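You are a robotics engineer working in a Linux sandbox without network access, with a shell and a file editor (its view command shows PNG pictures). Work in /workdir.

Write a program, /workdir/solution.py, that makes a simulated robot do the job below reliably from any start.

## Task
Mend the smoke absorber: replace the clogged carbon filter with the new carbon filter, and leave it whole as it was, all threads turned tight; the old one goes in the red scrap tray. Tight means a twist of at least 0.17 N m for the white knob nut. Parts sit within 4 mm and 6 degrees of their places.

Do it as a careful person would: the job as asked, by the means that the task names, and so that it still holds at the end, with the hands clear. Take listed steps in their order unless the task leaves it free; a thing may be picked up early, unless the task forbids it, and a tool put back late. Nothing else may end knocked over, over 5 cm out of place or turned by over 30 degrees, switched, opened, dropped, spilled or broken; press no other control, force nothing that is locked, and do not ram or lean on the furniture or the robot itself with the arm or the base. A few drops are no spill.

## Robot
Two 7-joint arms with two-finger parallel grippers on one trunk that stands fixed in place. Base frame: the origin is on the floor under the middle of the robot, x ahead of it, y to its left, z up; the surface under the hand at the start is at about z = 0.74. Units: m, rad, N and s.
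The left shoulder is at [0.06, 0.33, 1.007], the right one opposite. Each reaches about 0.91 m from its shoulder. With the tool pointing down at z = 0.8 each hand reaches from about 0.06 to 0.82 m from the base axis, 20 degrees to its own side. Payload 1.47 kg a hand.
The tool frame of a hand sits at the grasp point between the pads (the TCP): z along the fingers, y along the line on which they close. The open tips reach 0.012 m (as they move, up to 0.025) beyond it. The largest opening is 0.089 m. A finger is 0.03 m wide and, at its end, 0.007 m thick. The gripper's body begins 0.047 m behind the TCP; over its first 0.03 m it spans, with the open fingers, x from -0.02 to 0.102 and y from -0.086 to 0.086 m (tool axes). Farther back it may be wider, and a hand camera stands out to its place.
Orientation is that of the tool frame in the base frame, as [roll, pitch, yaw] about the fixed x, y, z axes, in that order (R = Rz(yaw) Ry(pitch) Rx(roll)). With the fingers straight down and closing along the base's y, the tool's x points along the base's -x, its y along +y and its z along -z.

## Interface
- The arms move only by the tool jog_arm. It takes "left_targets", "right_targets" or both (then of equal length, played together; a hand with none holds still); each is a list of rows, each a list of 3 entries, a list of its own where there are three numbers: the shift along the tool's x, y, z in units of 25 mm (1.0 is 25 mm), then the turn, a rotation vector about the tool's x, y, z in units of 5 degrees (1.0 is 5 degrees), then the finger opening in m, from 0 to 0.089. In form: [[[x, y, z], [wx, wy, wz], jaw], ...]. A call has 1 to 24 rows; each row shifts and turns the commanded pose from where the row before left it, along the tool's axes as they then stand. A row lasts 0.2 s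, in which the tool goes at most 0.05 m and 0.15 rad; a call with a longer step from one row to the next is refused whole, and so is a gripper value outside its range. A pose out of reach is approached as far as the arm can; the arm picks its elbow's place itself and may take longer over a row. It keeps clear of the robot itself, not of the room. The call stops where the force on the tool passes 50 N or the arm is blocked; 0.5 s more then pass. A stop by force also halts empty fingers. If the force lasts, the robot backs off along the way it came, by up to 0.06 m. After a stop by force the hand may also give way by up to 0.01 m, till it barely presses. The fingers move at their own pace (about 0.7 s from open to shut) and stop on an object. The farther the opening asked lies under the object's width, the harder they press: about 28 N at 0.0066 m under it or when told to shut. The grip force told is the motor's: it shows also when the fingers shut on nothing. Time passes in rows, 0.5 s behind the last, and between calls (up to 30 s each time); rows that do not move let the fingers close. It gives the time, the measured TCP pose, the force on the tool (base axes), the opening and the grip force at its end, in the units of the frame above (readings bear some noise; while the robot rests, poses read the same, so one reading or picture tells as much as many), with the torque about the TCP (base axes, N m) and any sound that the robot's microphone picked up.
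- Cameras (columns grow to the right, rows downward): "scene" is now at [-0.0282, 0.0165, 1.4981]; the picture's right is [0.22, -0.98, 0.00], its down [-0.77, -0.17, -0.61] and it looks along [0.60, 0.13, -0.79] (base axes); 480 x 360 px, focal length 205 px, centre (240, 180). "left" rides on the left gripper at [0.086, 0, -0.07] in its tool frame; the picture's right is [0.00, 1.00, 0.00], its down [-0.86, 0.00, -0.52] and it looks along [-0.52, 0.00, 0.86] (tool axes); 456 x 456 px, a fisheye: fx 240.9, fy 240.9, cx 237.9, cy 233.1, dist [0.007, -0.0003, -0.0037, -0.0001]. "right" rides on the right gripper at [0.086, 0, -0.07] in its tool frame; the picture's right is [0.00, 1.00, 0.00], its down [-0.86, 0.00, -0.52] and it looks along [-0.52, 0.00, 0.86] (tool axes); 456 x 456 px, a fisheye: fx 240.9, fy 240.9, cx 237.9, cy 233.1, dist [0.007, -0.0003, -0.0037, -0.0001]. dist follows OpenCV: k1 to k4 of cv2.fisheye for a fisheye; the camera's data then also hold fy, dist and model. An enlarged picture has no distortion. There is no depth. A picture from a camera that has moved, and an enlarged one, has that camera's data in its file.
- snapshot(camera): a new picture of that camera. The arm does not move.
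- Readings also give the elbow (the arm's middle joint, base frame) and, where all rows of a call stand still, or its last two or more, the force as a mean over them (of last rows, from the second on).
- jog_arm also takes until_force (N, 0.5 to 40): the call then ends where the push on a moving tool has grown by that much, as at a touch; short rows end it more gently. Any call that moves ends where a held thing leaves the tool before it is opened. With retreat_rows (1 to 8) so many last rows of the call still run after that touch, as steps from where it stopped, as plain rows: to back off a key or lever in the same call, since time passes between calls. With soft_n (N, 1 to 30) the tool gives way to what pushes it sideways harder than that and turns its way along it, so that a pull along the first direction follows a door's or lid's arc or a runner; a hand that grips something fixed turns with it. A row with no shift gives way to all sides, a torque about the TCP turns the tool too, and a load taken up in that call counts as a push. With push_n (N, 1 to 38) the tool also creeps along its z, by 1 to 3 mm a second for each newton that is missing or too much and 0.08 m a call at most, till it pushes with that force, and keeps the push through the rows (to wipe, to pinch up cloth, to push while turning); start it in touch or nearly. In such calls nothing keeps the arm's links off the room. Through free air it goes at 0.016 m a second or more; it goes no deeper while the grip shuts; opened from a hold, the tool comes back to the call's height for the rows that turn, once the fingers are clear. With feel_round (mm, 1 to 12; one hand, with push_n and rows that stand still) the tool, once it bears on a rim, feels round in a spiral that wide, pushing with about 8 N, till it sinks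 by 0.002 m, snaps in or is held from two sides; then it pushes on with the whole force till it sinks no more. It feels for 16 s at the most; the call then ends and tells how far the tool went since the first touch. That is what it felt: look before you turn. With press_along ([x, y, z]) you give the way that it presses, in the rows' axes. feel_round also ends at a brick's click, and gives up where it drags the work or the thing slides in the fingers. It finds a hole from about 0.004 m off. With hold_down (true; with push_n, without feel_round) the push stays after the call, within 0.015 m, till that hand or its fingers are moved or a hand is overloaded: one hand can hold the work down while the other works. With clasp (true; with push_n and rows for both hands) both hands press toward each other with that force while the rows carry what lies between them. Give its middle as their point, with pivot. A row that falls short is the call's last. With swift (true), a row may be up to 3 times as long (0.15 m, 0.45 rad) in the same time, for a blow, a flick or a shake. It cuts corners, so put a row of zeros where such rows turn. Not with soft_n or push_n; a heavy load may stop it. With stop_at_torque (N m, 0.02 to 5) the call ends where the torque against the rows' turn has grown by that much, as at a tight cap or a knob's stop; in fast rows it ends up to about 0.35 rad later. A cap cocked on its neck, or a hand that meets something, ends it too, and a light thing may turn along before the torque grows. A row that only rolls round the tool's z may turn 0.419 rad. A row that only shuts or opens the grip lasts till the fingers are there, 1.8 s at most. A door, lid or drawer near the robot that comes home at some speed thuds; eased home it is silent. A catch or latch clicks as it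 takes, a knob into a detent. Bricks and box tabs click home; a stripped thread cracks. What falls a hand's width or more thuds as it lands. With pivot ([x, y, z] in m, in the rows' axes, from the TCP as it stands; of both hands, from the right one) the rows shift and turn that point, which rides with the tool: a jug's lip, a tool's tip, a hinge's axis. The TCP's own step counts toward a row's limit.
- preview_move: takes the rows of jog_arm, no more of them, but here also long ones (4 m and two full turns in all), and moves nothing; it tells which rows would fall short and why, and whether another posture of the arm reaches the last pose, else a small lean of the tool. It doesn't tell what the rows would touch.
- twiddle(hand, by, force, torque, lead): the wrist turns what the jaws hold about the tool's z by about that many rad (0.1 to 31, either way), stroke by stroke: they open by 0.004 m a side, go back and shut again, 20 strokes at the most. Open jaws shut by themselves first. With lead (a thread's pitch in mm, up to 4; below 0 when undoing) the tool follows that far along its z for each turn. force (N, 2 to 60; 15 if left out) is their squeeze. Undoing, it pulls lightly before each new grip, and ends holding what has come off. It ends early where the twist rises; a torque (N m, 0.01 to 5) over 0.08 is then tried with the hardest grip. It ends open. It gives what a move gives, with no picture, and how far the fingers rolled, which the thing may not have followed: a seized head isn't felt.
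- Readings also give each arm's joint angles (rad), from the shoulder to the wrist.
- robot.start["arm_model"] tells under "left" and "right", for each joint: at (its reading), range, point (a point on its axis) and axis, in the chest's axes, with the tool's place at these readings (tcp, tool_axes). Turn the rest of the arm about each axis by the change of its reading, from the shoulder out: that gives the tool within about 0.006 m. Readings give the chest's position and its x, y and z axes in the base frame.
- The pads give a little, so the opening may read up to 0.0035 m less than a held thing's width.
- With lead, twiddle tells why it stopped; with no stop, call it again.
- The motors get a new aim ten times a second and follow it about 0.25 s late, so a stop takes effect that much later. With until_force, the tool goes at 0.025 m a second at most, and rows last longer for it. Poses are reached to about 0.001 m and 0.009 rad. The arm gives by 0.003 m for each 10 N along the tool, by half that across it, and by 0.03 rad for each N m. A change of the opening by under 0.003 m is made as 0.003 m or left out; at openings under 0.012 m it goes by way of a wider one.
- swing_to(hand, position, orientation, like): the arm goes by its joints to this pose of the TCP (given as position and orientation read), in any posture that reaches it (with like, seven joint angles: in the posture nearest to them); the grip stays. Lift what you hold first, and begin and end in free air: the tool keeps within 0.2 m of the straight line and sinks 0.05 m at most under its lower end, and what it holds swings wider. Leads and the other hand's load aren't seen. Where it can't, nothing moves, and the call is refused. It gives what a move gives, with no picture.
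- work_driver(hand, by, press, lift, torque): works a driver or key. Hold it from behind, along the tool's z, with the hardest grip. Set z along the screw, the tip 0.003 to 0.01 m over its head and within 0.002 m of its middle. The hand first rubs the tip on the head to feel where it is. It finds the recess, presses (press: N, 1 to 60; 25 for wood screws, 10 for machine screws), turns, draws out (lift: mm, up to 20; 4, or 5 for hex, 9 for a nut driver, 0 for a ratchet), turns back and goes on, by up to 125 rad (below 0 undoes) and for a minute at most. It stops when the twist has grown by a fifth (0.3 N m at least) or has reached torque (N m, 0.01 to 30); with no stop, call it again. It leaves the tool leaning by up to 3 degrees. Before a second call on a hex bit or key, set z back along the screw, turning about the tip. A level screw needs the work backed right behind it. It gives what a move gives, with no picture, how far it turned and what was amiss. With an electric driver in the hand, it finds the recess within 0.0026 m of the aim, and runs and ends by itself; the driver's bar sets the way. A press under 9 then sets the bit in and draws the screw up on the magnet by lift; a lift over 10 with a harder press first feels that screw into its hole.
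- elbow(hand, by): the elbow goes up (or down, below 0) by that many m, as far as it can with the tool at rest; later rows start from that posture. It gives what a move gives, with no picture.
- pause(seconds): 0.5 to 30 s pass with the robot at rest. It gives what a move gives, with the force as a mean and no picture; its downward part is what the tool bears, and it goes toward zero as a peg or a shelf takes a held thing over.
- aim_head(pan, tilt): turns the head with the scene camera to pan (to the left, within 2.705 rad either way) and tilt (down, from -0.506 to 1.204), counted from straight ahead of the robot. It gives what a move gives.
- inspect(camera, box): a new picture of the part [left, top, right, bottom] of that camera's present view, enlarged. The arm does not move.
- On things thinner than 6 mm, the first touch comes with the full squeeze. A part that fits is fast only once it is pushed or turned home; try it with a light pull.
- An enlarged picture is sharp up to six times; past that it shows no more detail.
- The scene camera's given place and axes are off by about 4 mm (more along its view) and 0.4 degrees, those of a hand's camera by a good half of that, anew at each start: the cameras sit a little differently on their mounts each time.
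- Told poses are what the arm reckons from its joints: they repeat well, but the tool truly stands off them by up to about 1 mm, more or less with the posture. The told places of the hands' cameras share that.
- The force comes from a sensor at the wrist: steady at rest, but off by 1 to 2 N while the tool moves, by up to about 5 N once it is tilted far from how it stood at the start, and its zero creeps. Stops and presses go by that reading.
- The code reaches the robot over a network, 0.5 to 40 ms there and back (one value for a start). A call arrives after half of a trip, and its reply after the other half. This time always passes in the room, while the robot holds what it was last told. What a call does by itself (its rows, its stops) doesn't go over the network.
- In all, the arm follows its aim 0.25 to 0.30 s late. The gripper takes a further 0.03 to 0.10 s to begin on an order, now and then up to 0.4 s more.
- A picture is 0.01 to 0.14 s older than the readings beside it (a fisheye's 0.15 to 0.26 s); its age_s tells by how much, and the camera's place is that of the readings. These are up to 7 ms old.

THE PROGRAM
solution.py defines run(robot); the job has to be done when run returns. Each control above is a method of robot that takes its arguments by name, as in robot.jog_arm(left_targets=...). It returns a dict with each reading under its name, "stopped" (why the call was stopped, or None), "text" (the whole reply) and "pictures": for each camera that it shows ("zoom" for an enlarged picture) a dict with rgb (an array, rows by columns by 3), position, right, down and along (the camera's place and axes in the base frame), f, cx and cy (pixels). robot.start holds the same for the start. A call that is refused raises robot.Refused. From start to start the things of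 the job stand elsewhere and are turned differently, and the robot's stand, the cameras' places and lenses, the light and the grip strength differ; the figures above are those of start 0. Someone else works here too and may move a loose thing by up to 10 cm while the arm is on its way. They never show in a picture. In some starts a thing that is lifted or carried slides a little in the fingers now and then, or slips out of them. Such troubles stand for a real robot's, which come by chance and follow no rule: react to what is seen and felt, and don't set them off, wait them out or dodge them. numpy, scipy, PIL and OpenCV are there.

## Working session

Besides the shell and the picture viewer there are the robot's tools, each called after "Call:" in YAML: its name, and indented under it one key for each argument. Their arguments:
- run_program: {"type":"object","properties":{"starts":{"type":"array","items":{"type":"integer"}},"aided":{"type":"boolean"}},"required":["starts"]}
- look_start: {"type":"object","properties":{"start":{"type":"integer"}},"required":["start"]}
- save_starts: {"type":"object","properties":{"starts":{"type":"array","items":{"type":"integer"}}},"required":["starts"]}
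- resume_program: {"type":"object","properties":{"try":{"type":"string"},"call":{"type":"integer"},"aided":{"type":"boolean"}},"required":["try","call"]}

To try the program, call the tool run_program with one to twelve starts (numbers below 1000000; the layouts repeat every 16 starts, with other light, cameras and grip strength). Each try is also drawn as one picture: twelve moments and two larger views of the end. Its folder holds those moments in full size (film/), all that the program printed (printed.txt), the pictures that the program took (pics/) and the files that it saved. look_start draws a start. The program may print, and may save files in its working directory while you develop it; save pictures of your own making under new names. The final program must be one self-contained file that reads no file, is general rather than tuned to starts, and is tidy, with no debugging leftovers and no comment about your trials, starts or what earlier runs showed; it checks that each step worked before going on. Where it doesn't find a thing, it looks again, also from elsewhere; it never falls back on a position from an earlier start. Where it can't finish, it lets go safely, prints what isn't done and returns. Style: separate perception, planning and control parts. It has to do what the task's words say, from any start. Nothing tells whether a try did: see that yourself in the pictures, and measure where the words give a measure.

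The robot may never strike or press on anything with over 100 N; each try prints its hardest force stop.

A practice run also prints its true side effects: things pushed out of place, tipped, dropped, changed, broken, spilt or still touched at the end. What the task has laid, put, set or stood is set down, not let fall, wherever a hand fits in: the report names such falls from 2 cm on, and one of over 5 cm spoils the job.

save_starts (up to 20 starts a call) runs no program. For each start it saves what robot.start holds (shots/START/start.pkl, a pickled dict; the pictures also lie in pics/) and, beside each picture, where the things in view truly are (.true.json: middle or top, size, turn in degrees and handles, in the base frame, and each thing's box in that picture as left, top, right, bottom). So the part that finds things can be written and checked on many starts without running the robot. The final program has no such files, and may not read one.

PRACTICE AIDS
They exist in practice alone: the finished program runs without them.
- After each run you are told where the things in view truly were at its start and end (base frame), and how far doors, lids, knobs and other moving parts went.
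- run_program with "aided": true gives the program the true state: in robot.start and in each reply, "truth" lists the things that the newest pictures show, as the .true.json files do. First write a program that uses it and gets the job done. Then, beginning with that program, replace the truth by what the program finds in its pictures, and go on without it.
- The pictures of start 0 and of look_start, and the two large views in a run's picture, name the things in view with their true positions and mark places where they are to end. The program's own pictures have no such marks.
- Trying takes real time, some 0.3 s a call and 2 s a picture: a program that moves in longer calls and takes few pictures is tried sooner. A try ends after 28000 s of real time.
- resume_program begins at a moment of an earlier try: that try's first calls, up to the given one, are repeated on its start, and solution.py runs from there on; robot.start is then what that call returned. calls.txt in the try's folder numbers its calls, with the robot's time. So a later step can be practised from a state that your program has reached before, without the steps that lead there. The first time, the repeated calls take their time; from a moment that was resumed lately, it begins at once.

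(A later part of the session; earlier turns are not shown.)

View /workdir/runs/010_start0/film.png

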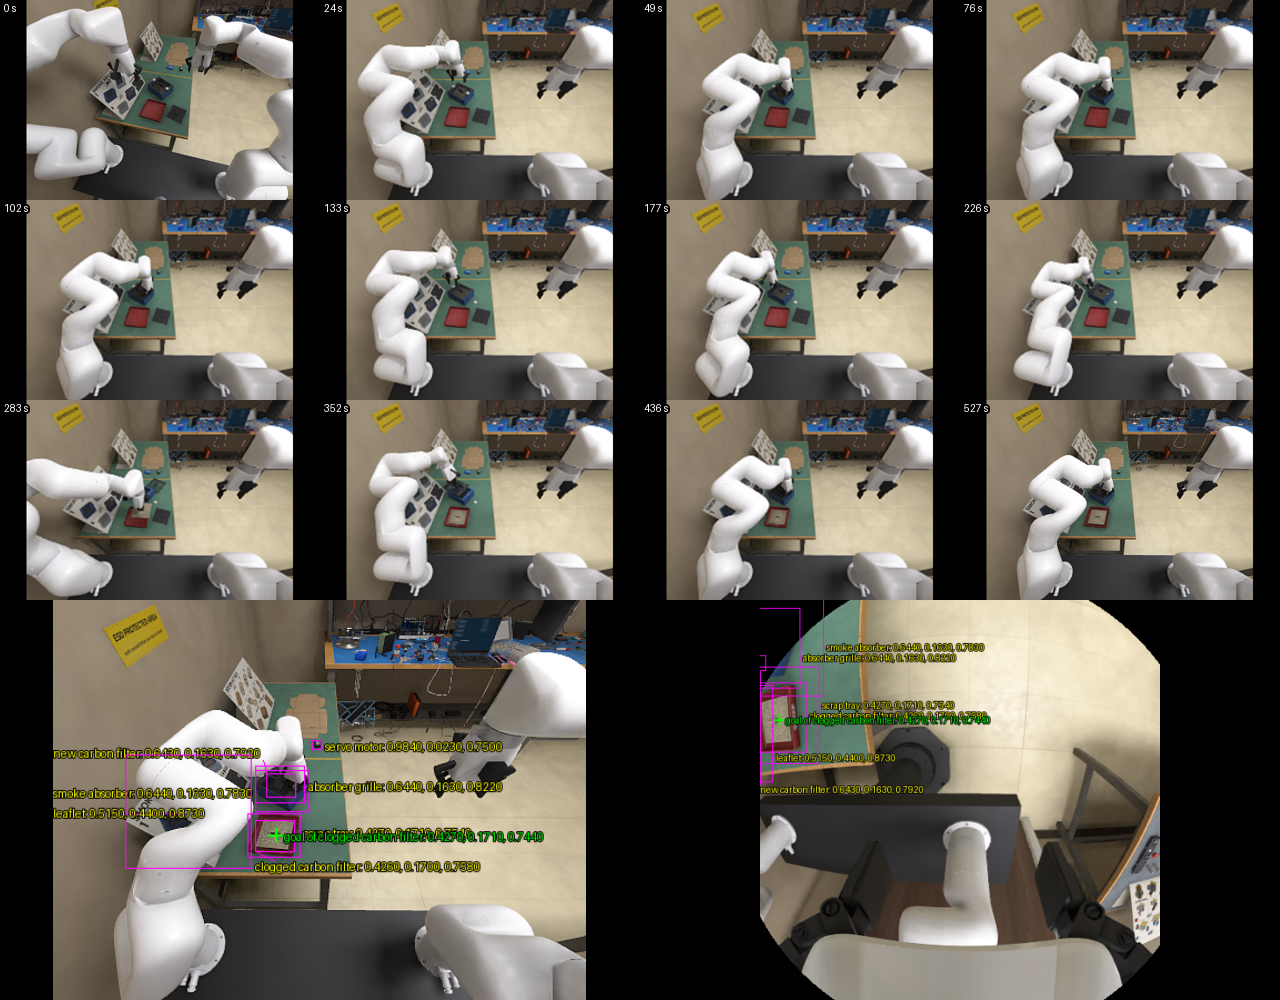

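```bash
cd /workdir && sed -n 175,482p runs/010_start0/log.txt | sed -e 's/jog_a //' -e 's/q3\/7 //' -e "s/{'until_force': /uf/" -e 's/stopped in row/STOP/' | cut -c1-190
```

```text
  124 218.2 l n4 p[743.3 278.3 867.3] [-0.23  0.49] w0.374 F[ 0.2  0.2 -0.2] T0.01 gap24.8 HELD err[-0.35 -0.41] dz-3.8 yaw24 tilt0  
  125 219.0 l n1 p[743.3 278.5 867.6] [-0.23  0.49] w0.374 F[ 0.6  0.1 -0.2] T0.01 gap24.8 HELD err[-0.37 -0.58] dz-4.1 yaw24 tilt0  
  picture 8 left
CHECK_HOLD left
    fit NUT sup0.97 n37 d[ 1.4  -0.02 -1.89][ 0.   -0.25 -0.  ] 
SET_DOWN left
  127 219.8 l n1 p[744.3 278.7 867. ] [-0.22  0.48] w0.376 F[ 0.5 -0.2 -0.4] T0.01 gap24.8 HELD err[-0.19  0.39] dz-3.5 yaw24 tilt1  
  128 220.5 l n1 p[744.6 278.1 868.9] [-0.23  0.5 ] w0.374 F[ 0.3 -0.4 -0.5] T0.01 gap24.8 HELD err[-0.67 -0.18] dz-3.4 yaw24 tilt0  
  129 221.3 l n1 p[743.6 278.2 867. ] [-0.22  0.49] w0.374 F[ 0.7  0.1 -0.5] T0.01 gap24.8 HELD err[ 0.33 -0.28] dz-3.5 yaw24 tilt0  
  130 226.4 l n24uf3.0} p[743.3 279.1 771.1] [-0.24  0.46] w0.367 F[0.3 0.2 0. ] T0.01 gap24.8 HELD err[-0.37 -0.18] dz-3.6 yaw24 tilt0 STOP 23 (left hand): the force on the tool changed by 
  131 227.4 l n1 p[743.2 279.1 771. ] [-0.24  0.46] w0.367 F[0.1 0.1 0.1] T0.01 gap36.0   
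  132 229.7 l n5 p[743.9 279.4 874.2] [-0.25  0.48] w0.372 F[ 0.4 -0.2 -0.1] T0.01 gap36.0   
MOVE grille
PICK grille
LOCATE left grille
CALIBRATE left
  133 233.8 swing l n0 dq0.05 p[649.1 172.1 905.2] [ 0.05 -2.07] w0.388 F[-0.1 -0.2  0.6] T-0.01 gap36.0   
  134 234.9 l n1 p[649.1 172.3 905.2] [ 0.05 -2.07] w0.388 F[-0.5  0.   0.5] T0.01 gap88.8   
  135 236.4 l n1 p[649.1 172.2 905.2] [ 0.05 -2.07] w0.388 F[-0.3 -0.2  0.5] T0.0 gap88.8   
  picture 9 left
    search CLOSED_ABSORBER r0.025 [0.84] d[0. 0.]
    fit CLOSED_ABSORBER sup0.96 n85 d[ 0.23 -0.15 -0.05][ 0.  0. -2.] 
SIGHT left smoke absorber True err[0.41 0.01] dz0.0 yaw-0 tilt0
  137 238.2 l n1 p[649.1 172.3 905.2] [ 0.05 -2.07] w0.388 F[-0.4 -0.4  0.5] T0.0 gap29.6   
  138 238.9 l n1 p[648.8 172.2 886.1] [ 0.05 -2.08] w0.387 F[-0.2 -0.3  0.9] T-0.01 gap29.6   
  139 239.7 l n1 p[649.5 172.4 871.2] [ 0.05 -2.09] w0.387 F[0.  0.3 0.5] T-0.01 gap29.6   
  140 240.4 l n1 p[648.4 171.9 870.9] [ 0.06 -2.09] w0.387 F[ 0.1 -0.2  0.8] T-0.01 gap29.6   
  141 241.2 l n1 p[648.7 172.  870.9] [ 0.06 -2.09] w0.386 F[-0.1 -0.1  0.7] T0.0 gap29.6   
  142 241.9 l n1 p[649.9 172.9 870.7] [ 0.05 -2.09] w0.387 F[ 0.3 -0.2  0.5] T-0.02 gap29.6   
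  143 244.3 l n9uf3.0} p[649.7 172.4 846. ] [ 0.06 -2.11] w0.387 F[-0.2 -0.5  0.5] T0.0 gap29.6   
  144 245.4 l n1 p[649.7 172.4 846.1] [ 0.06 -2.11] w0.387 F[-0.3 -0.3  0.6] T0.0 gap10.0   
LIFT left
  145 248.0 l n10uf6.0} p[649.9 172.6 875.9] [ 0.07 -2.09] w0.389 F[-0.1 -0.3 -0.9] T-0.01 gap10.0 HELD err[-0.49 -0.19] dz-0.3 yaw-0 tilt0  
CARRY left
  146 251.8 l n14 p[777.3  49.4 874.2] [-0.3  -0.37] w0.288 F[ 0.5  0.5 -1.3] T-0.03 gap10.0 HELD err[0.48 0.09] dz-1.6 yaw-0 tilt1  
  147 252.5 l n1 p[776.9  49.4 874.1] [-0.29 -0.37] w0.289 F[ 0.1  0.2 -1.1] T-0.01 gap10.0 HELD err[-0.08  0.16] dz-1.5 yaw-0 tilt1  
  picture 10 left
CHECK_HOLD left
    fit GRILLE sup0.93 n68 d[ 0.22  0.16 -0.67][ 0.05 -0.05 -0.04] 
CARRY left
  149 253.3 l n1 p[778.   50.8 875.4] [-0.29 -0.37] w0.290 F[-0.5  0.  -1. ] T0.0 gap10.0 HELD err[-0.18 -0.24] dz-0.8 yaw-0 tilt1  
SET_DOWN left
  150 254.1 l n1 p[776.9  49.7 875.7] [-0.3  -0.37] w0.287 F[-0.3  0.  -1.1] T0.01 gap10.0 HELD err[-0.29 -0.39] dz-1.1 yaw-0 tilt0  
  151 254.9 l n1 p[777.5  48.4 876. ] [-0.29 -0.37] w0.289 F[ 0.2  0.5 -0.5] T-0.03 gap10.0 HELD err[0.32 0.16] dz-1.4 yaw-0 tilt1  
  152 255.7 l n1 p[777.6  49.9 875.1] [-0.29 -0.37] w0.289 F[ 0.   0.4 -1.3] T-0.02 gap10.0 HELD err[ 0.22 -0.35] dz-1.5 yaw-0 tilt1  
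  153 261.2 l n24uf3.0} p[777.6  49.7 776. ] [-0.24 -0.41] w0.283 F[-0.6  1.   1. ] T-0.09 gap10.0 HELD err[ 0.03 -0.18] dz-0.4 yaw-0 tilt0 STOP 24 (left hand): the force on the tool changed
  154 262.3 l n1 p[776.3  49.8 776. ] [-0.24 -0.41] w0.282 F[-0.6  0.3  0.1] T0.0 gap30.4   
  155 263.8 l n4 p[777.2  50.6 875. ] [-0.27 -0.36] w0.291 F[ 0.   0.1 -0.2] T-0.01 gap30.4   
MOVE clogged filter
PICK clogged filter
LOCATE left clogged filter
CALIBRATE left
  156 266.4 swing l n0 dq0.01 p[644.4 165.1 877.4] [-0.01  1.29] w0.357 F[ 0.  -0.2  0.1] T0.0 gap30.4   
  157 267.6 l n1 p[644.4 165.  877.1] [-0.01  1.29] w0.357 F[0.1 0.  0. ] T0.0 gap88.8   
  158 268.3 l n1 p[644.4 165.1 877.2] [-0.01  1.29] w0.357 F[ 0.4 -0.1 -0.3] T0.0 gap88.8   
  picture 11 left
    search OPEN_ABSORBER r0.025 [0.81] d[0. 0.]
    fit OPEN_ABSORBER sup0.98 n84 d[-0.09  0.21  0.07][-0.    0.   -1.98] 
SIGHT left smoke absorber True err[ 0.64 -0.02] dz0.0 yaw-0 tilt0
  160 269.6 l n1 p[644.4 165.  877.2] [-0.01  1.29] w0.357 F[ 0.  -0.1  0.1] T0.0 gap29.6   
  161 270.4 l n1 p[644.8 164.7 858.5] [-0.01  1.28] w0.356 F[0.2 0.1 0.4] T0.0 gap29.6   
  162 271.1 l n1 p[644.6 164.9 858. ] [-0.01  1.29] w0.356 F[0.1 0.1 0. ] T0.0 gap29.6   
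  163 271.9 l n1 p[643.5 164.8 857.8] [-0.01  1.29] w0.356 F[ 0.   0.3 -0.1] T0.0 gap29.6   
  164 272.6 l n1 p[644.6 166.  859. ] [-0.01  1.28] w0.356 F[ 0.6  0.  -0.4] T0.0 gap29.6   
  165 275.6 l n12uf3.0} p[644.7 165.6 816.9] [-0.01  1.28] w0.353 F[ 0.1  0.  -0.1] T0.01 gap29.6   
  166 276.5 l n1 p[644.8 165.6 816.9] [-0.01  1.28] w0.353 F[ 0.2 -0.1 -0.3] T0.01 gap10.0   
LIFT left
  167 280.4 l n17uf6.0} p[644.6 165.6 880.3] [-0.01  1.28] w0.358 F[ 0.2 -0.3 -0.7] T0.0 gap10.0 HELD err[-0.78 -0.63] dz0.2 yaw0 tilt0  
CARRY left
  168 283.4 l n12 p[425.1 127.5 880.3] [0.03 1.97] w0.386 F[ 0.2  0.1 -0.4] T0.01 gap10.0 HELD err[ 0.05 -1.39] dz-0.8 yaw-1 tilt1  
  169 284.1 l n1 p[425.4 128.  879.9] [0.03 1.97] w0.386 F[ 0.4  0.1 -0.8] T0.0 gap10.0 HELD err[-0.2  -0.89] dz-0.4 yaw0 tilt1  
  picture 12 left
CHECK_HOLD left
    fit CLOGGED_FILTER sup0.68 n28 d[-1.38  0.24 -0.15][ 0.03 -0.08  0.17] 
    search TRAY r0.025 [0.92] d[-4.32 -2.16]
    fit TRAY sup0.84 n49 d[ 1.13  0.27 -0.04][-0.  -0.   0.1] 
SIGHT left scrap tray True err[0.55 0.15] dz0.0 yaw0 tilt0
CARRY left
  171 285.4 l n3 p[425.9 171.  879.2] [-0.01  1.89] w0.400 F[0.2 0.  0. ] T0.01 gap10.0 HELD err[ 0.01 -1.04] dz0.3 yaw0 tilt0  
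SET_DOWN left scrap tray
  172 286.3 l n1 p[427.4 170.4 879.3] [-0.01  1.89] w0.400 F[ 0.4 -0.2 -0.4] T0.01 gap10.0 HELD err[-0.5  -0.47] dz0.2 yaw-0 tilt0  
  173 287.1 l n1 p[426.1 170.8 879.3] [-0.02  1.89] w0.400 F[ 0.3  0.  -0.5] T0.01 gap10.0 HELD err[ 0.05 -0.64] dz-0.8 yaw0 tilt1  
  174 287.8 l n1 p[425.8 170.7 879. ] [-0.01  1.89] w0.400 F[ 0.   0.1 -0.4] T0.01 gap10.0 HELD err[ 0.1  -0.79] dz0.5 yaw-1 tilt0  
  175 293.0 l n24uf3.0} p[426.1 171.1 782.9] [-0.01  1.89] w0.372 F[ 0.2 -0.1  0.5] T0.0 gap10.0 HELD err[-0.2  -1.24] dz0.6 yaw-1 tilt0 STOP 23 (left hand): the force on the tool changed by
  176 293.9 l n1 p[426.1 171.1 782.9] [-0.01  1.89] w0.372 F[0.  0.  0.2] T0.01 gap30.0   
  177 295.3 l n4 p[425.9 171.9 875.7] [-0.    1.89] w0.399 F[ 0.1 -0.2  0.2] T0.01 gap30.0   
MOVE new filter
PICK new filter
LOCATE left new filter
CALIBRATE left
  178 297.6 swing l n0 dq0.07 p[439.2 -10.9 875.1] [0.07 0.49] w0.316 F[0.1 0.2 0.5] T0.0 gap30.0   
  179 298.8 l n1 p[439.3 -10.9 875.1] [0.07 0.49] w0.316 F[ 0.2  0.1 -0.1] T0.0 gap88.8   
  180 299.5 l n1 p[439.3 -10.9 875.1] [0.07 0.49] w0.316 F[ 0.2  0.2 -0.1] T0.01 gap88.8   
  picture 13 left
    search FILTER r0.025 [0.94] d[ 3.14 -1.57]
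    fit FILTER sup0.90 n57 d[-0.13  0.54 -0.06][ 0.  -0.   0.9] 
SIGHT left new filter True err[-1.35 -0.19] dz0.0 yaw-0 tilt0
  182 300.8 l n1 p[439.3 -10.9 875.1] [0.07 0.49] w0.316 F[-0.1  0.  -0.2] T0.0 gap29.6   
  183 301.5 l n1 p[442.5 -11.5 855.3] [0.07 0.47] w0.310 F[ 0.3 -0.5 -0.4] T0.01 gap29.6   
  184 302.7 l n3 p[441.9 -11.8 801.9] [0.01 0.47] w0.290 F[0.4 0.2 0. ] T0.0 gap29.6   
  185 303.4 l n1 p[442.7 -12.  802.2] [0.01 0.46] w0.290 F[0.8 0.  0.2] T0.01 gap29.6   
  186 304.2 l n1 p[442.3 -11.6 802.1] [0.01 0.46] w0.291 F[0.4 0.1 0. ] T0.0 gap29.6   
  187 304.9 l n1 p[442.2 -11.6 802.1] [0.01 0.47] w0.290 F[ 0.6 -0.1  0. ] T0.01 gap29.6   
  188 307.3 l n9uf3.0} p[442.6 -11.8 779. ] [0.01 0.47] w0.282 F[ 0.2 -0.2 -0.2] T0.01 gap29.6   
  189 308.4 l n1 p[442.5 -11.9 779. ] [0.01 0.47] w0.282 F[ 0.  -0.6  0. ] T0.01 gap10.0   
LIFT left
  190 313.8 l n24uf6.0} p[442.6 -12.8 879.8] [0.02 0.47] w0.313 F[ 0.5  0.1 -0.4] T0.01 gap10.0 HELD err[-0.62  0.71] dz0.7 yaw-0 tilt0  
CARRY left
  191 316.8 l n12 p[621.  127.1 879.3] [-0.24  1.27] w0.323 F[ 0.3 -0.2 -0.4] T0.01 gap10.0 HELD err[-1.1  -1.09] dz0.2 yaw0 tilt0  
  192 317.5 l n1 p[620.5 127.1 879.1] [-0.24  1.27] w0.323 F[ 0.  -0.4 -0.5] T0.01 gap10.0 HELD err[-0.6  -1.09] dz0.4 yaw0 tilt0  
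  picture 14 left
CHECK_HOLD left
    fit FILTER sup0.88 n36 d[-0.04  0.45  0.21][ 0.06 -0.21  0.04] 
    search OPEN_ABSORBER r0.025 [0.9] d[ 0.   -2.08]
    fit OPEN_ABSORBER sup1.00 n52 d[1.8  1.32 0.08][ 0.   -0.    0.07] 
SIGHT left smoke absorber True err[ 0.81 -0.17] dz0.0 yaw-0 tilt0
CARRY left
  194 318.8 l n3 p[644.5 164.6 879.2] [-0.25  1.2 ] w0.332 F[ 0.2 -0.1 -0.9] T0.0 gap10.0 HELD err[-0.38 -1.58] dz0.3 yaw-0 tilt0  
SET_DOWN left smoke absorber
  195 319.6 l n1 p[644.2 166.1 879.4] [-0.26  1.2 ] w0.333 F[ 0.4 -0.1 -0.6] T0.0 gap10.0 HELD err[-0.11 -1.13] dz0.1 yaw-0 tilt0  
  196 320.3 l n1 p[644.1 164.3 879.2] [-0.26  1.21] w0.332 F[ 0.3  0.2 -0.4] T0.01 gap10.0 HELD err[-0.2 -1.3] dz0.3 yaw0 tilt0  
  197 321.1 l n1 p[643.9 165.3 878.9] [-0.26  1.2 ] w0.333 F[ 0.4  0.1 -0.6] T0.01 gap10.0 HELD err[-0.  -1.3] dz-0.4 yaw-0 tilt0  
  198 325.0 l n18uf3.0} p[644.1 165.5 817.1] [-0.24  1.18] w0.325 F[0.5 0.1 0.2] T0.01 gap10.0 HELD err[-0.16 -0.52] dz0.4 yaw-0 tilt0 STOP 17 (left hand): the force on the tool changed by a
  199 326.0 l n1 p[644.1 165.5 817. ] [-0.24  1.18] w0.325 F[0.5 0.2 0.1] T0.01 gap30.0   
  200 327.1 l n3 p[644.  164.9 875.4] [-0.25  1.2 ] w0.333 F[ 0.2 -0.1 -0.1] T-0.01 gap30.0   
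MOVE grille
PICK grille
LOCATE left grille
CALIBRATE left
  201 329.5 swing l n0 dq0.02 p[776.8  49.8 875.4] [ 0.02 -0.24] w0.317 F[-0.2  0.3  0.1] T-0.01 gap30.0   
  202 330.6 l n1 p[777.2  49.8 875.3] [ 0.02 -0.24] w0.317 F[-0.1  0.1 -0.3] T0.0 gap88.8   
  203 331.4 l n1 p[777.2  49.8 875.3] [ 0.02 -0.24] w0.317 F[ 0.   0.2 -0.3] T0.0 gap88.8   
  picture 15 left
    search GRILLE r0.025 [0.86] d[0. 0.]
    fit GRILLE sup0.95 n108 d[ 0.21 -0.57  0.02][ 0.    0.   -0.12] 
SIGHT left grille True err[ 0.29 -0.59] dz0.0 yaw-0 tilt0
  205 332.8 l n1 p[777.2  49.8 875.3] [ 0.02 -0.24] w0.317 F[ 0.   0.2 -0.3] T0.0 gap29.6   
  206 333.7 l n1 p[777.6  50.1 855.7] [ 0.02 -0.25] w0.317 F[ 0.   0.  -0.1] T0.0 gap29.6   
  207 334.9 l n3 p[777.9  49.7 802.2] [ 0.03 -0.26] w0.315 F[-0.2  0.4  0.6] T-0.01 gap29.6   
  208 335.6 l n1 p[776.4  51.2 800. ] [ 0.03 -0.26] w0.315 F[-0.2  0.1 -0.1] T0.0 gap29.6   
  209 336.4 l n1 p[778.1  49.4 802.1] [ 0.02 -0.24] w0.312 F[0.1 0.3 0. ] T-0.01 gap29.6   
  210 337.1 l n1 p[777.9  50.  802.2] [ 0.03 -0.26] w0.315 F[ 0.1  0.  -0.2] T-0.01 gap29.6   
  211 339.5 l n9uf3.0} p[777.2  50.2 775.8] [ 0.03 -0.26] w0.314 F[ 0.4 -0.3  0.2] T-0.01 gap29.6   
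  212 340.6 l n1 p[777.2  50.2 775.9] [ 0.03 -0.26] w0.314 F[-0.1  0.3  0.2] T-0.02 gap10.0   
LIFT left
  213 346.0 l n24uf6.0} p[777.4  50.5 876.5] [ 0.03 -0.24] w0.319 F[ 0.1  0.  -1. ] T-0.01 gap10.0 HELD err[ 0.36 -0.82] dz0.1 yaw0 tilt0  
CARRY left
  214 348.9 l n12 p[688.  187.6 875.7] [ 0.39 -1.77] w0.426 F[-0.1 -0.4  0. ] T-0.01 gap10.0 HELD err[-0.13 -0.47] dz-0.1 yaw-0 tilt0  
  215 350.1 swing l n0 dq0.03 p[687.9 188.  876.2] [ 0.03 -1.91] w0.392 F[-0.5 -0.2 -0.2] T0.01 gap10.0 HELD err[0.02 0.16] dz-0.6 yaw-0 tilt0  
  216 351.2 l n2 p[672.5 210.2 875.3] [ 0.05 -2.12] w0.401 F[ 0.2 -0.7 -0.2] T-0.03 gap10.0 HELD err[0.06 0.14] dz-0.7 yaw-0 tilt0  
  217 351.9 l n1 p[672.6 210.3 875. ] [ 0.05 -2.12] w0.401 F[ 0.  -0.6 -0.5] T-0.03 gap10.0 HELD err[-0.06  0.03] dz-0.4 yaw1 tilt0  
  picture 16 left
CHECK_HOLD left
    fit GRILLE sup0.96 n70 d[-0.35 -0.16 -0.22][-0.04  0.01  0.03] 
    search OPEN_ABSORBER r0.025 [0.83] d[0.   2.08]
    fit OPEN_ABSORBER sup0.94 n32 d[-1.53 -1.24  0.02][0.   0.   0.02] 
SIGHT left smoke absorber True err[ 0.56 -0.3 ] dz0.0 yaw-0 tilt0
CARRY left
  219 353.3 l n3 p[648.1 172.8 875.2] [ 0.07 -2.08] w0.388 F[-0.1  0.2 -0.7] T-0.01 gap10.0 HELD err[ 0.33 -0.68] dz-1.5 yaw-0 tilt1  
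SET_DOWN left smoke absorber
  220 354.0 l n1 p[649.8 172.1 875.4] [ 0.07 -2.08] w0.389 F[-0.5 -0.4 -0.6] T0.0 gap10.0 HELD err[-0.37  0.27] dz-0.8 yaw-0 tilt1  
  221 354.8 l n1 p[648.2 173.1 874.8] [ 0.07 -2.09] w0.390 F[-0.3 -0.1 -0.6] T0.0 gap10.0 HELD err[0.23 0.27] dz-1.2 yaw-0 tilt1  
  222 355.5 l n1 p[649.4 171.9 875.6] [ 0.07 -2.07] w0.388 F[ 0.  -0.1 -0.3] T-0.02 gap10.0 HELD err[0.25 0.22] dz-1.0 yaw-0 tilt0  
  223 358.2 l n11uf3.0} p[649.5 172.3 846.1] [ 0.08 -2.09] w0.389 F[-0.2 -0.4  0.7] T0.0 gap10.0 HELD err[ 0.13 -0.03] dz-0.5 yaw-0 tilt0 STOP 11 (left hand): the force on the tool changed b
  224 359.4 l n1 p[649.3 172.7 845.8] [ 0.08 -2.09] w0.388 F[-0.4 -0.5  0.4] T-0.01 gap30.4   
  225 360.5 l n2 p[649.4 172.2 874.6] [ 0.08 -2.07] w0.389 F[-0.5 -0.4  0.4] T0.0 gap30.4   
SCREW_ON first nut
PICK first nut
LOCATE left first nut
CALIBRATE left
  226 361.4 swing l n0 dq0.03 p[649.4 172.1 939.6] [ 0.03 -2.04] w0.386 F[-0.6 -0.2  0.5] T0.0 gap30.4   
  227 362.8 swing l n0 dq0.02 p[575.3  41.  940.1] [ 0.02 -1.6 ] w0.322 F[0. 0. 0.] T0.0 gap30.4   
  228 363.7 swing l n0 dq0.03 p[575.5  40.9 874.5] [ 0.03 -1.6 ] w0.316 F[ 0.1 -0.1 -0.1] T0.01 gap30.4   
  229 364.7 l n1 p[575.6  40.9 874.7] [ 0.03 -1.6 ] w0.316 F[ 0.2  0.  -0.3] T0.01 gap50.4   
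  230 365.4 l n1 p[575.6  41.  874.7] [ 0.03 -1.6 ] w0.316 F[ 0.3  0.1 -0.1] T0.01 gap50.4   
  picture 17 left
    search NUT r0.012 [0.85] d[-0.82 -0.82]
    fit NUT sup0.85 n41 d[-0.81  0.22  0.01][ 0. -0. -0.] 
SIGHT left first nut True err[0.02 0.22] dz0.0 yaw61 tilt0
  232 366.4 l n1 p[575.6  40.9 874.7] [ 0.03 -1.6 ] w0.316 F[ 0.  -0.2 -0.2] T0.0 gap36.4   
  233 367.2 l n1 p[574.4  40.2 855.7] [ 0.03 -1.6 ] w0.314 F[ 0.   0.4 -0.2] T0.0 gap36.4   
  234 368.4 l n3 p[574.   40.4 787.2] [ 0.04 -1.58] w0.304 F[0.3 0.2 0. ] T0.0 gap36.4   
  235 369.1 l n1 p[573.7  39.4 787.5] [ 0.04 -1.58] w0.303 F[ 0.3  0.  -0.3] T0.0 gap36.4   
  236 369.9 l n1 p[573.7  39.5 787.4] [ 0.04 -1.58] w0.303 F[ 0.3  0.2 -0.2] T0.0 gap36.4   
  237 370.6 l n1 p[574.2  40.4 787.6] [ 0.04 -1.59] w0.304 F[ 0.4 -0.1 -0.5] T0.01 gap36.4   
  238 372.8 l n8uf3.0} p[573.4  40.1 766.9] [ 0.04 -1.59] w0.300 F[0.1 0.2 0.1] T0.01 gap36.4   
  239 373.7 l n1 p[573.4  40.1 767.6] [ 0.04 -1.59] w0.300 F[-0.2 -0.2  0.1] T0.01 gap25.2   
LIFT left
  240 379.1 l n24uf6.0} p[574.9  40.  867.3] [ 0.03 -1.6 ] w0.315 F[ 0.1  0.  -0.4] T0.0 gap25.2 HELD err[ 0.25 -0.  ] dz0.2 yaw61 tilt2  
CARRY left
  241 380.4 l n4 p[604.4 100.8 868.2] [ 0.01 -1.72] w0.337 F[ 0.3 -0.3  0.1] T-0.01 gap25.2 HELD err[0.61 0.19] dz0.3 yaw61 tilt2  
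  242 383.4 l n12 p[604.8 101.3 868.2] [-0.76  2.4 ] w0.251 F[ 0.1  0.1 -0.2] T0.01 gap25.2 HELD err[ 0.18 -0.32] dz-0.7 yaw61 tilt2  
  243 384.1 l n1 p[604.6 101.4 868.3] [-0.76  2.4 ] w0.251 F[ 0.2  0.1 -0.4] T0.0 gap25.2 HELD err[ 0.38 -0.42] dz0.2 yaw61 tilt2  
  picture 18 left
CHECK_HOLD left
    fit NUT sup0.78 n29 d[-0.13 -0.19  0.54][ 0.02 -0.58  0.  ] 
    fit STUD sup0.60 n12 d[-0.4  0.1  0. ][ 0.  0. -0.] 
  245 384.9 l n1 p[604.  101.4 857.6] [-0.78  2.38] w0.245 F[ 0.   0.  -0.4] T0.0 gap25.2 HELD err[-0.02 -0.42] dz-0.1 yaw61 tilt2  
  246 385.7 l n1 p[604.8 101.3 857.7] [-0.77  2.38] w0.244 F[ 0.2  0.1 -0.4] T0.0 gap25.2 HELD err[ 0.18 -0.32] dz-0.2 yaw61 tilt2  
  247 386.4 l n1 p[605.  100.3 858.5] [-0.77  2.38] w0.244 F[ 0.   0.  -0.2] T-0.01 gap25.2 HELD err[-0.02 -0.32] dz-0.0 yaw61 tilt2  
  248 388.3 l n6uf3.0} p[605.2 100.9 847.7] [-0.76  2.37] w0.242 F[ 0.5 -0.1  0.3] T0.03 gap24.8 HELD err[-0.21  0.09] dz0.8 yaw61 tilt0 STOP 6 (left hand): the force on the tool changed by 
  249 389.1 l n1 p[605.2 100.9 847.7] [-0.76  2.37] w0.242 F[-0.6  0.1  2.1] T0.0 gap24.8 HELD err[-0.19  0.11] dz0.8 yaw61 tilt0  
  250 390.3 l n1 p[605.2 100.9 847.6] [-0.76  2.37] w0.242 F[-0.4  0.2  2.5] T0.01 gap24.8 HELD err[-0.16  0.08] dz0.9 yaw61 tilt0  
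  251 393.7 l n14{'stop_at_torque': 0.17} p[605.2 100.6 846.8] [ 0.22 -2.62] w0.355 F[-0.5  1.   2.7] T0.02 gap24.8 HELD err[-0.2   0.47] dz0.7 yaw61 tilt0  
  252 394.4 l n1 p[605.2 100.6 846.8] [ 0.22 -2.62] w0.355 F[ 1.6  0.  -1.4] T-0.02 gap24.8 HELD err[-0.24  0.47] dz0.7 yaw61 tilt0  
  253 395.2 l n1 p[605.2 100.6 846.8] [ 0.22 -2.62] w0.355 F[-0.6  1.   1.9] T-0.02 gap24.8 HELD err[-0.24  0.47] dz0.7 yaw61 tilt0  
  254 396.1 l n1 p[605.  100.7 845.5] [ 0.22 -2.62] w0.355 F[ 0.4  0.  -0.2] T0.0 gap36.0   
  255 399.5 l n14 p[606.  101.8 846.1] [-0.74  2.31] w0.245 F[0.3 0.1 0.2] T0.0 gap36.0   
  256 400.4 l n1 p[605.1 101.4 845.3] [-0.74  2.3 ] w0.245 F[ 0.   0.1 -0.2] T0.03 gap24.8   
  257 403.8 l n14{'stop_at_torque': 0.17} p[604.8 100.7 844.5] [ 0.25 -2.68] w0.358 F[-0.2  0.5 -0.3] T0.0 gap24.8   
  258 404.7 l n1 p[604.9 100.6 844.6] [ 0.25 -2.68] w0.358 F[ 0.2  0.4 -0.2] T0.0 gap36.0   
  259 408.1 l n14 p[605.1 100.2 844.2] [-0.72  2.29] w0.246 F[ 0.3 -0.1 -0.2] T0.0 gap36.0   
  260 409.0 l n1 p[605.3 100.7 844.5] [-0.72  2.29] w0.246 F[ 0.4 -0.2 -0.2] T-0.02 gap24.4   
  261 412.6 l n14{'stop_at_torque': 0.17} p[605.4 100.6 843.4] [ 0.26 -2.7 ] w0.358 F[-0.2  0.4  2.3] T0.03 gap24.4   
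  262 413.5 l n1 p[605.4 100.6 842.2] [ 0.25 -2.7 ] w0.358 F[-0.1  0.1  0.1] T0.0 gap35.6   
  263 416.9 l n14 p[604.9 100.2 842.9] [-0.73  2.29] w0.245 F[-0.2  0.5 -0.3] T0.01 gap35.6   
  264 417.8 l n1 p[605.2 101.3 842.5] [-0.73  2.29] w0.246 F[ 0.   0.  -0.4] T0.0 gap24.8   
  265 421.2 l n14{'stop_at_torque': 0.17} p[604.6 100.9 841.5] [ 0.23 -2.7 ] w0.356 F[-0.7  0.   0.1] T0.0 gap24.4   
  266 422.1 l n1 p[604.7 100.9 841.6] [ 0.23 -2.7 ] w0.356 F[-0.3 -0.2  0. ] T0.0 gap36.0   
  267 425.5 l n14 p[605.  101.1 841.5] [-0.72  2.29] w0.245 F[-0.1  0.2  0.7] T0.0 gap36.0   
  268 426.4 l n1 p[604.9 101.3 841.5] [-0.72  2.29] w0.246 F[-0.1  0.4 -0.4] T-0.01 gap24.8   
  269 429.8 l n14{'stop_at_torque': 0.17} p[604.8 100.8 840.5] [ 0.23 -2.7 ] w0.356 F[ 0.  -0.1 -0.2] T-0.03 gap24.8   
  270 430.7 l n1 p[605.  100.9 841.7] [ 0.23 -2.7 ] w0.356 F[-0.1  0.1 -0.6] T0.0 gap36.0   
  271 434.2 l n14 p[605.3 101.1 841.9] [-0.74  2.28] w0.243 F[ 0.2  0.2 -0.1] T-0.01 gap36.0   
  272 435.6 l n1 p[605.  101.3 841.8] [-0.74  2.29] w0.243 F[ 1.   0.2 -0.1] T0.0 gap24.4   
  273 439.0 l n14{'stop_at_torque': 0.17} p[604.7 101.  840.9] [ 0.24 -2.69] w0.357 F[1.2 0.  0.1] T-0.02 gap24.4   
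  274 439.9 l n1 p[605.1 100.4 841.4] [ 0.24 -2.69] w0.357 F[ 0.2 -0.1 -0.3] T0.0 gap35.6   
  275 443.3 l n14 p[605.  100.9 841. ] [-0.73  2.28] w0.244 F[ 0.2  0.3 -0.3] T-0.01 gap35.6   
  276 444.2 l n1 p[605.2 100.7 841.3] [-0.73  2.29] w0.244 F[-0.4  0.  -0.2] T-0.01 gap24.4   
  277 448.8 l n14{'stop_at_torque': 0.17} p[604.8 100.6 840.5] [ 0.26 -2.69] w0.358 F[-2.1  0.2 -1. ] T-0.02 gap24.0   
  278 450.5 l n1 p[604.6 100.6 841.3] [ 0.26 -2.69] w0.358 F[ 0.2  0.1 -0.2] T-0.01 gap35.6   
  279 453.8 l n14 p[604.6 101.  841.2] [-0.72  2.28] w0.245 F[ 0.1  0.3 -0.3] T0.0 gap35.6   
  280 454.8 l n1 p[604.9 101.1 841.1] [-0.72  2.27] w0.246 F[-0.1  0.2 -0.7] T0.02 gap24.8   
  281 455.8 l n14{'stop_at_torque': 0.17} p[605.2 100.4 840.8] [-0.62  1.86] w0.259 F[-0.4 -1.1  0.1] T0.11 gap24.4  STOP 3 (left hand): the torque grew by the amount asked; the commanded po
  282 456.8 l n1 p[605.2 100.5 840.8] [-0.62  1.86] w0.259 F[-0.1  0.2  0. ] T0.0 gap35.6   
  283 457.9 l n3 p[605.  100.6 841.3] [-0.76  2.63] w0.239 F[ 0.3  0.2 -0.2] T-0.01 gap35.6   
TIGHTEN left
  284 458.9 l n1 p[605.  100.6 841.5] [-0.76  2.63] w0.239 F[-0.5 -1.3 -0.3] T-0.04 gap24.8   
  285 465.8 l n16{'stop_at_torque': np.float64(0.28)} p[604.9 100.7 841.3] [-0.73  2.46] w0.245 F[-0.4  0.6 -0.3] T0.18 gap24.8   
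  286 466.6 l n1 p[604.9 100.7 841.2] [-0.73  2.46] w0.245 F[ 0.8  0.4 -0.2] T0.08 gap24.8   
  287 472.2 l n16{'stop_at_torque': np.float64(0.16)} p[605.  100.7 841.2] [-0.72  2.29] w0.246 F[ 0.5  0.5 -0.1] T0.04 gap24.4  STOP 14 (left hand): the torque grew by the amount asked; the
  288 473.0 l n1 p[605.  100.7 841.2] [-0.72  2.29] w0.246 F[-1.2  0.8  1. ] T-0.02 gap24.4   
  289 473.9 l n1 p[605.  100.7 841.2] [-0.72  2.29] w0.246 F[-0.3  0.1 -0.1] T-0.01 gap36.0   
  290 474.9 l n2 p[605.  101.3 841.5] [-0.79  2.67] w0.236 F[-0.3 -0.1 -0.1] T-0.01 gap36.0   
  291 476.5 l n1 p[604.7 100.7 841.5] [-0.79  2.67] w0.236 F[ 0.7  0.  -0.4] T0.0 gap24.4   
  292 477.7 l n14{'stop_at_torque': 0.17} p[604.9 100.8 841.5] [-0.69  2.22] w0.252 F[ 1.5 -0.2  0.1] T-0.07 gap24.4  STOP 2 (left hand): the torque grew by the amount asked; the commanded p
  293 478.7 l n1 p[605.  101.8 841.5] [-0.69  2.23] w0.252 F[-0.1  0.4 -0.1] T-0.01 gap35.6   
  294 479.6 l n2 p[604.9 101.5 841.4] [-0.76  2.66] w0.239 F[-0.1  0.1 -0.4] T-0.01 gap35.6   
TIGHTEN left
  295 480.8 l n1 p[604.3 101.  841.6] [-0.76  2.66] w0.239 F[-2.7 -1.2  1.5] T-0.01 gap24.4   
  296 481.9 l n16{'stop_at_torque': np.float64(0.25)} p[604.3 101.  841.6] [-0.76  2.65] w0.240 F[-0.3  0.3  0. ] T-0.11 gap24.4  STOP 3 (left hand): the torque grew by the amount asked; the
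  297 482.7 l n1 p[604.3 101.  841.6] [-0.76  2.65] w0.240 F[0.5 0.  0. ] T0.02 gap24.4   
  298 483.6 l n1 p[604.3 101.1 841.6] [-0.76  2.65] w0.240 F[ 0.4  0.1 -0.2] T-0.01 gap36.4   
  299 484.4 l n1 p[604.3 101.  841.7] [-0.77  2.69] w0.239 F[ 0.1  0.1 -0.5] T0.0 gap36.4   
  300 485.3 l n1 p[604.2 101.  841.6] [-0.77  2.69] w0.239 F[ 1.5  0.1 -0.6] T0.0 gap24.4   
  301 486.1 l n14{'stop_at_torque': 0.17} p[603.8 101.1 841.4] [-0.75  2.67] w0.241 F[-1.2  0.4 -0.1] T-0.01 gap24.8  STOP 2 (left hand): the torque grew by the amount asked; the commanded p
  302 487.1 l n1 p[603.9 101.1 841.5] [-0.75  2.67] w0.241 F[-0.1  0.2 -0.2] T0.01 gap35.6   
  303 487.8 l n1 p[603.8 101.  841.5] [-0.76  2.7 ] w0.241 F[ 0.2  0.1 -0.2] T0.0 gap35.6   
TIGHTEN left
  304 488.8 l n1 p[603.8 101.1 841.5] [-0.76  2.7 ] w0.241 F[-0.5  0.8  0.7] T0.04 gap24.4   
  305 489.7 l n16{'stop_at_torque': np.float64(0.21)} p[603.8 101.1 841.5] [-0.76  2.69] w0.241 F[ 1.   0.7 -0.3] T-0.15 gap24.4  STOP 3 (left hand): the torque grew by the amount asked; the
  306 490.5 l n1 p[603.8 101.1 841.4] [-0.76  2.69] w0.241 F[-0.6  0.8  0.4] T0.03 gap24.4   
  307 491.4 l n1 p[603.8 101.  841.4] [-0.76  2.69] w0.241 F[ 0.1  0.2 -0.4] T0.0 gap36.4   
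  308 492.2 l n1 p[603.8 101.1 841.5] [-0.76  2.7 ] w0.241 F[ 0.1  0.4 -0.5] T0.0 gap36.4   
  309 493.1 l n1 p[603.8 101.1 841.4] [-0.76  2.7 ] w0.240 F[ 0.2  0.6 -0.4] T0.01 gap24.4   
  310 494.3 l n14{'stop_at_torque': 0.17} p[604.3 101.4 841.3] [-0.66  2.26] w0.255 F[ 2.4 -0.4 -0.4] T0.03 gap24.4  STOP 2 (left hand): the torque grew by the amount asked; the commanded po
  311 495.3 l n1 p[604.3 102.2 841.1] [-0.66  2.25] w0.255 F[ 0.   0.2 -0.2] T0.0 gap35.6   
  312 496.2 l n2 p[603.8 102.2 840.6] [-0.74  2.67] w0.244 F[-0.1 -0.1 -0.5] T-0.01 gap35.6   
TIGHTEN left
  313 497.2 l n1 p[603.3 101.6 841. ] [-0.73  2.67] w0.244 F[-0.7 -1.4 -0.3] T0.03 gap24.8   
  314 498.2 l n16{'stop_at_torque': np.float64(0.21)} p[603.3 101.6 841. ] [-0.73  2.66] w0.245 F[ 0.8 -0.4 -0.3] T0.01 gap24.8  STOP 3 (left hand): the torque grew by the amount asked; the 
  315 498.9 l n1 p[603.3 101.6 841. ] [-0.73  2.66] w0.244 F[ 0.9 -0.9 -0.6] T-0.02 gap24.8   
  316 499.9 l n1 p[603.3 101.6 841. ] [-0.73  2.66] w0.244 F[-0.1  0.1 -0.3] T-0.01 gap35.6   
  317 500.6 l n1 p[603.4 101.7 841.1] [-0.74  2.7 ] w0.244 F[-0.2  0.2 -0.5] T0.0 gap35.6   
  318 501.8 l n1 p[603.3 101.5 841.1] [-0.74  2.7 ] w0.244 F[-1.   0.3  0. ] T0.02 gap24.4   
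  319 502.6 l n14{'stop_at_torque': 0.17} p[603.5 101.4 840.9] [-0.71  2.61] w0.248 F[ 0.2 -0.4 -0.1] T-0.13 gap24.8  STOP 2 (left hand): the torque grew by the amount asked; the commanded p
  320 503.6 l n1 p[603.5 101.5 840.9] [-0.71  2.61] w0.248 F[-0.2  0.5 -0.3] T-0.01 gap36.0   
  321 504.3 l n1 p[603.5 101.4 841. ] [-0.73  2.69] w0.245 F[-0.4  0.1 -0.5] T0.0 gap36.0   
TIGHTEN left
  322 505.3 l n1 p[603.4 101.2 840.9] [-0.73  2.69] w0.245 F[-1.3  0.3  0.1] T0.02 gap24.8   
  323 506.4 l n16{'stop_at_torque': np.float64(0.23)} p[603.4 101.2 840.9] [-0.72  2.68] w0.246 F[-0.6  0.3 -0.2] T-0.14 gap24.8  STOP 3 (left hand): the torque grew by the amount asked; the
  324 507.1 l n1 p[603.4 101.2 840.9] [-0.72  2.69] w0.246 F[ 1.4 -0.6 -0.5] T-0.09 gap24.8   
  325 508.1 l n1 p[603.4 101.2 840.9] [-0.73  2.69] w0.246 F[-0.2 -0.1 -0.4] T0.0 gap35.6   
  326 508.8 l n1 p[603.4 101.2 840.9] [-0.73  2.7 ] w0.245 F[ 0.   0.  -0.2] T-0.01 gap35.6   
  327 509.8 l n1 p[603.4 101.2 840.9] [-0.73  2.7 ] w0.245 F[-0.3  0.1 -0.2] T-0.01 gap24.8   
  328 511.0 l n14{'stop_at_torque': 0.17} p[604.4 101.3 840.9] [-0.63  2.26] w0.259 F[ 2.1 -0.8 -0.2] T-0.09 gap24.4  STOP 2 (left hand): the torque grew by the amount asked; the commanded p
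  329 511.9 l n1 p[603.1 102.2 840.9] [-0.63  2.27] w0.259 F[-0.2  0.3 -0.3] T-0.01 gap35.6   
  330 512.9 l n2 p[603.6 102.9 841.4] [-0.71  2.66] w0.249 F[-0.3  0.2 -0.2] T-0.01 gap35.6   
TIGHTEN left
  331 513.8 l n1 p[603.2 101.1 840.5] [-0.7   2.66] w0.249 F[-2.3 -1.6 -0.4] T0.03 gap24.8   
  332 514.9 l n16{'stop_at_torque': np.float64(0.21)} p[603.1 101.1 840.5] [-0.7   2.65] w0.249 F[-2.1 -0.1  0.9] T0.0 gap24.8  STOP 3 (left hand): the torque grew by the amount asked; the c
  333 515.6 l n1 p[603.1 101.1 840.5] [-0.7   2.65] w0.249 F[-1.6  0.6  0.7] T0.04 gap24.8   
  334 516.7 l n16{'stop_at_torque': np.float64(0.2)} p[603.1 101.1 840.5] [-0.7   2.65] w0.249 F[ 1.1 -0.3 -0.4] T-0.09 gap24.8  STOP 3 (left hand): the torque grew by the amount asked; the 
  335 517.4 l n1 p[603.1 101.1 840.5] [-0.7   2.65] w0.249 F[ 1.2 -0.4 -0.6] T-0.03 gap24.8   
  336 518.4 l n1 p[603.2 101.1 840.5] [-0.7   2.65] w0.249 F[-0.2  0.2 -0.5] T0.01 gap35.6   
  337 519.1 l n1 p[603.2 101.2 840.6] [-0.71  2.7 ] w0.248 F[0.  0.  0.1] T0.0 gap35.6   
  338 520.1 l n1 p[603.1 101.  840.6] [-0.71  2.7 ] w0.248 F[ 0.5 -0.3  0. ] T-0.02 gap24.8   
  339 521.2 l n14{'stop_at_torque': 0.17} p[603.9 101.5 840.3] [-0.59  2.2 ] w0.264 F[ 0.4  0.3 -0.2] T-0.09 gap24.8  STOP 3 (left hand): the torque grew by the amount asked; the commanded p
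  340 522.1 l n1 p[603.8 102.7 840.2] [-0.6   2.19] w0.265 F[-0.5 -0.2 -0.3] T-0.01 gap36.0   
  341 523.1 l n2 p[603.8 102.3 840.5] [-0.68  2.66] w0.252 F[-0.3 -0.4 -0.3] T0.0 gap36.0   
TIGHTEN left
  342 524.0 l n1 p[602.9 101.  840.7] [-0.68  2.67] w0.252 F[-1.3 -1.9 -0.3] T0.04 gap24.8   
  343 525.0 l n16{'stop_at_torque': np.float64(0.21)} p[603.  101.  840.6] [-0.68  2.66] w0.253 F[ 0.4 -1.8 -0.4] T-0.14 gap24.8  STOP 3 (left hand): the torque grew by the amount asked; the
  344 525.7 l n1 p[603.  101.  840.6] [-0.68  2.66] w0.252 F[ 0.8 -0.2 -0.1] T0.01 gap24.8   
  345 526.7 l n1 p[603.  101.  840.7] [-0.68  2.66] w0.253 F[-0.3  0.  -0.3] T0.0 gap35.6   
  346 527.4 l n1 p[603.  100.9 840.7] [-0.69  2.69] w0.251 F[-0.3  0.2 -0.5] T-0.01 gap35.6   
TROUBLE in screw_on the first nut does not get tight
END real 728
```

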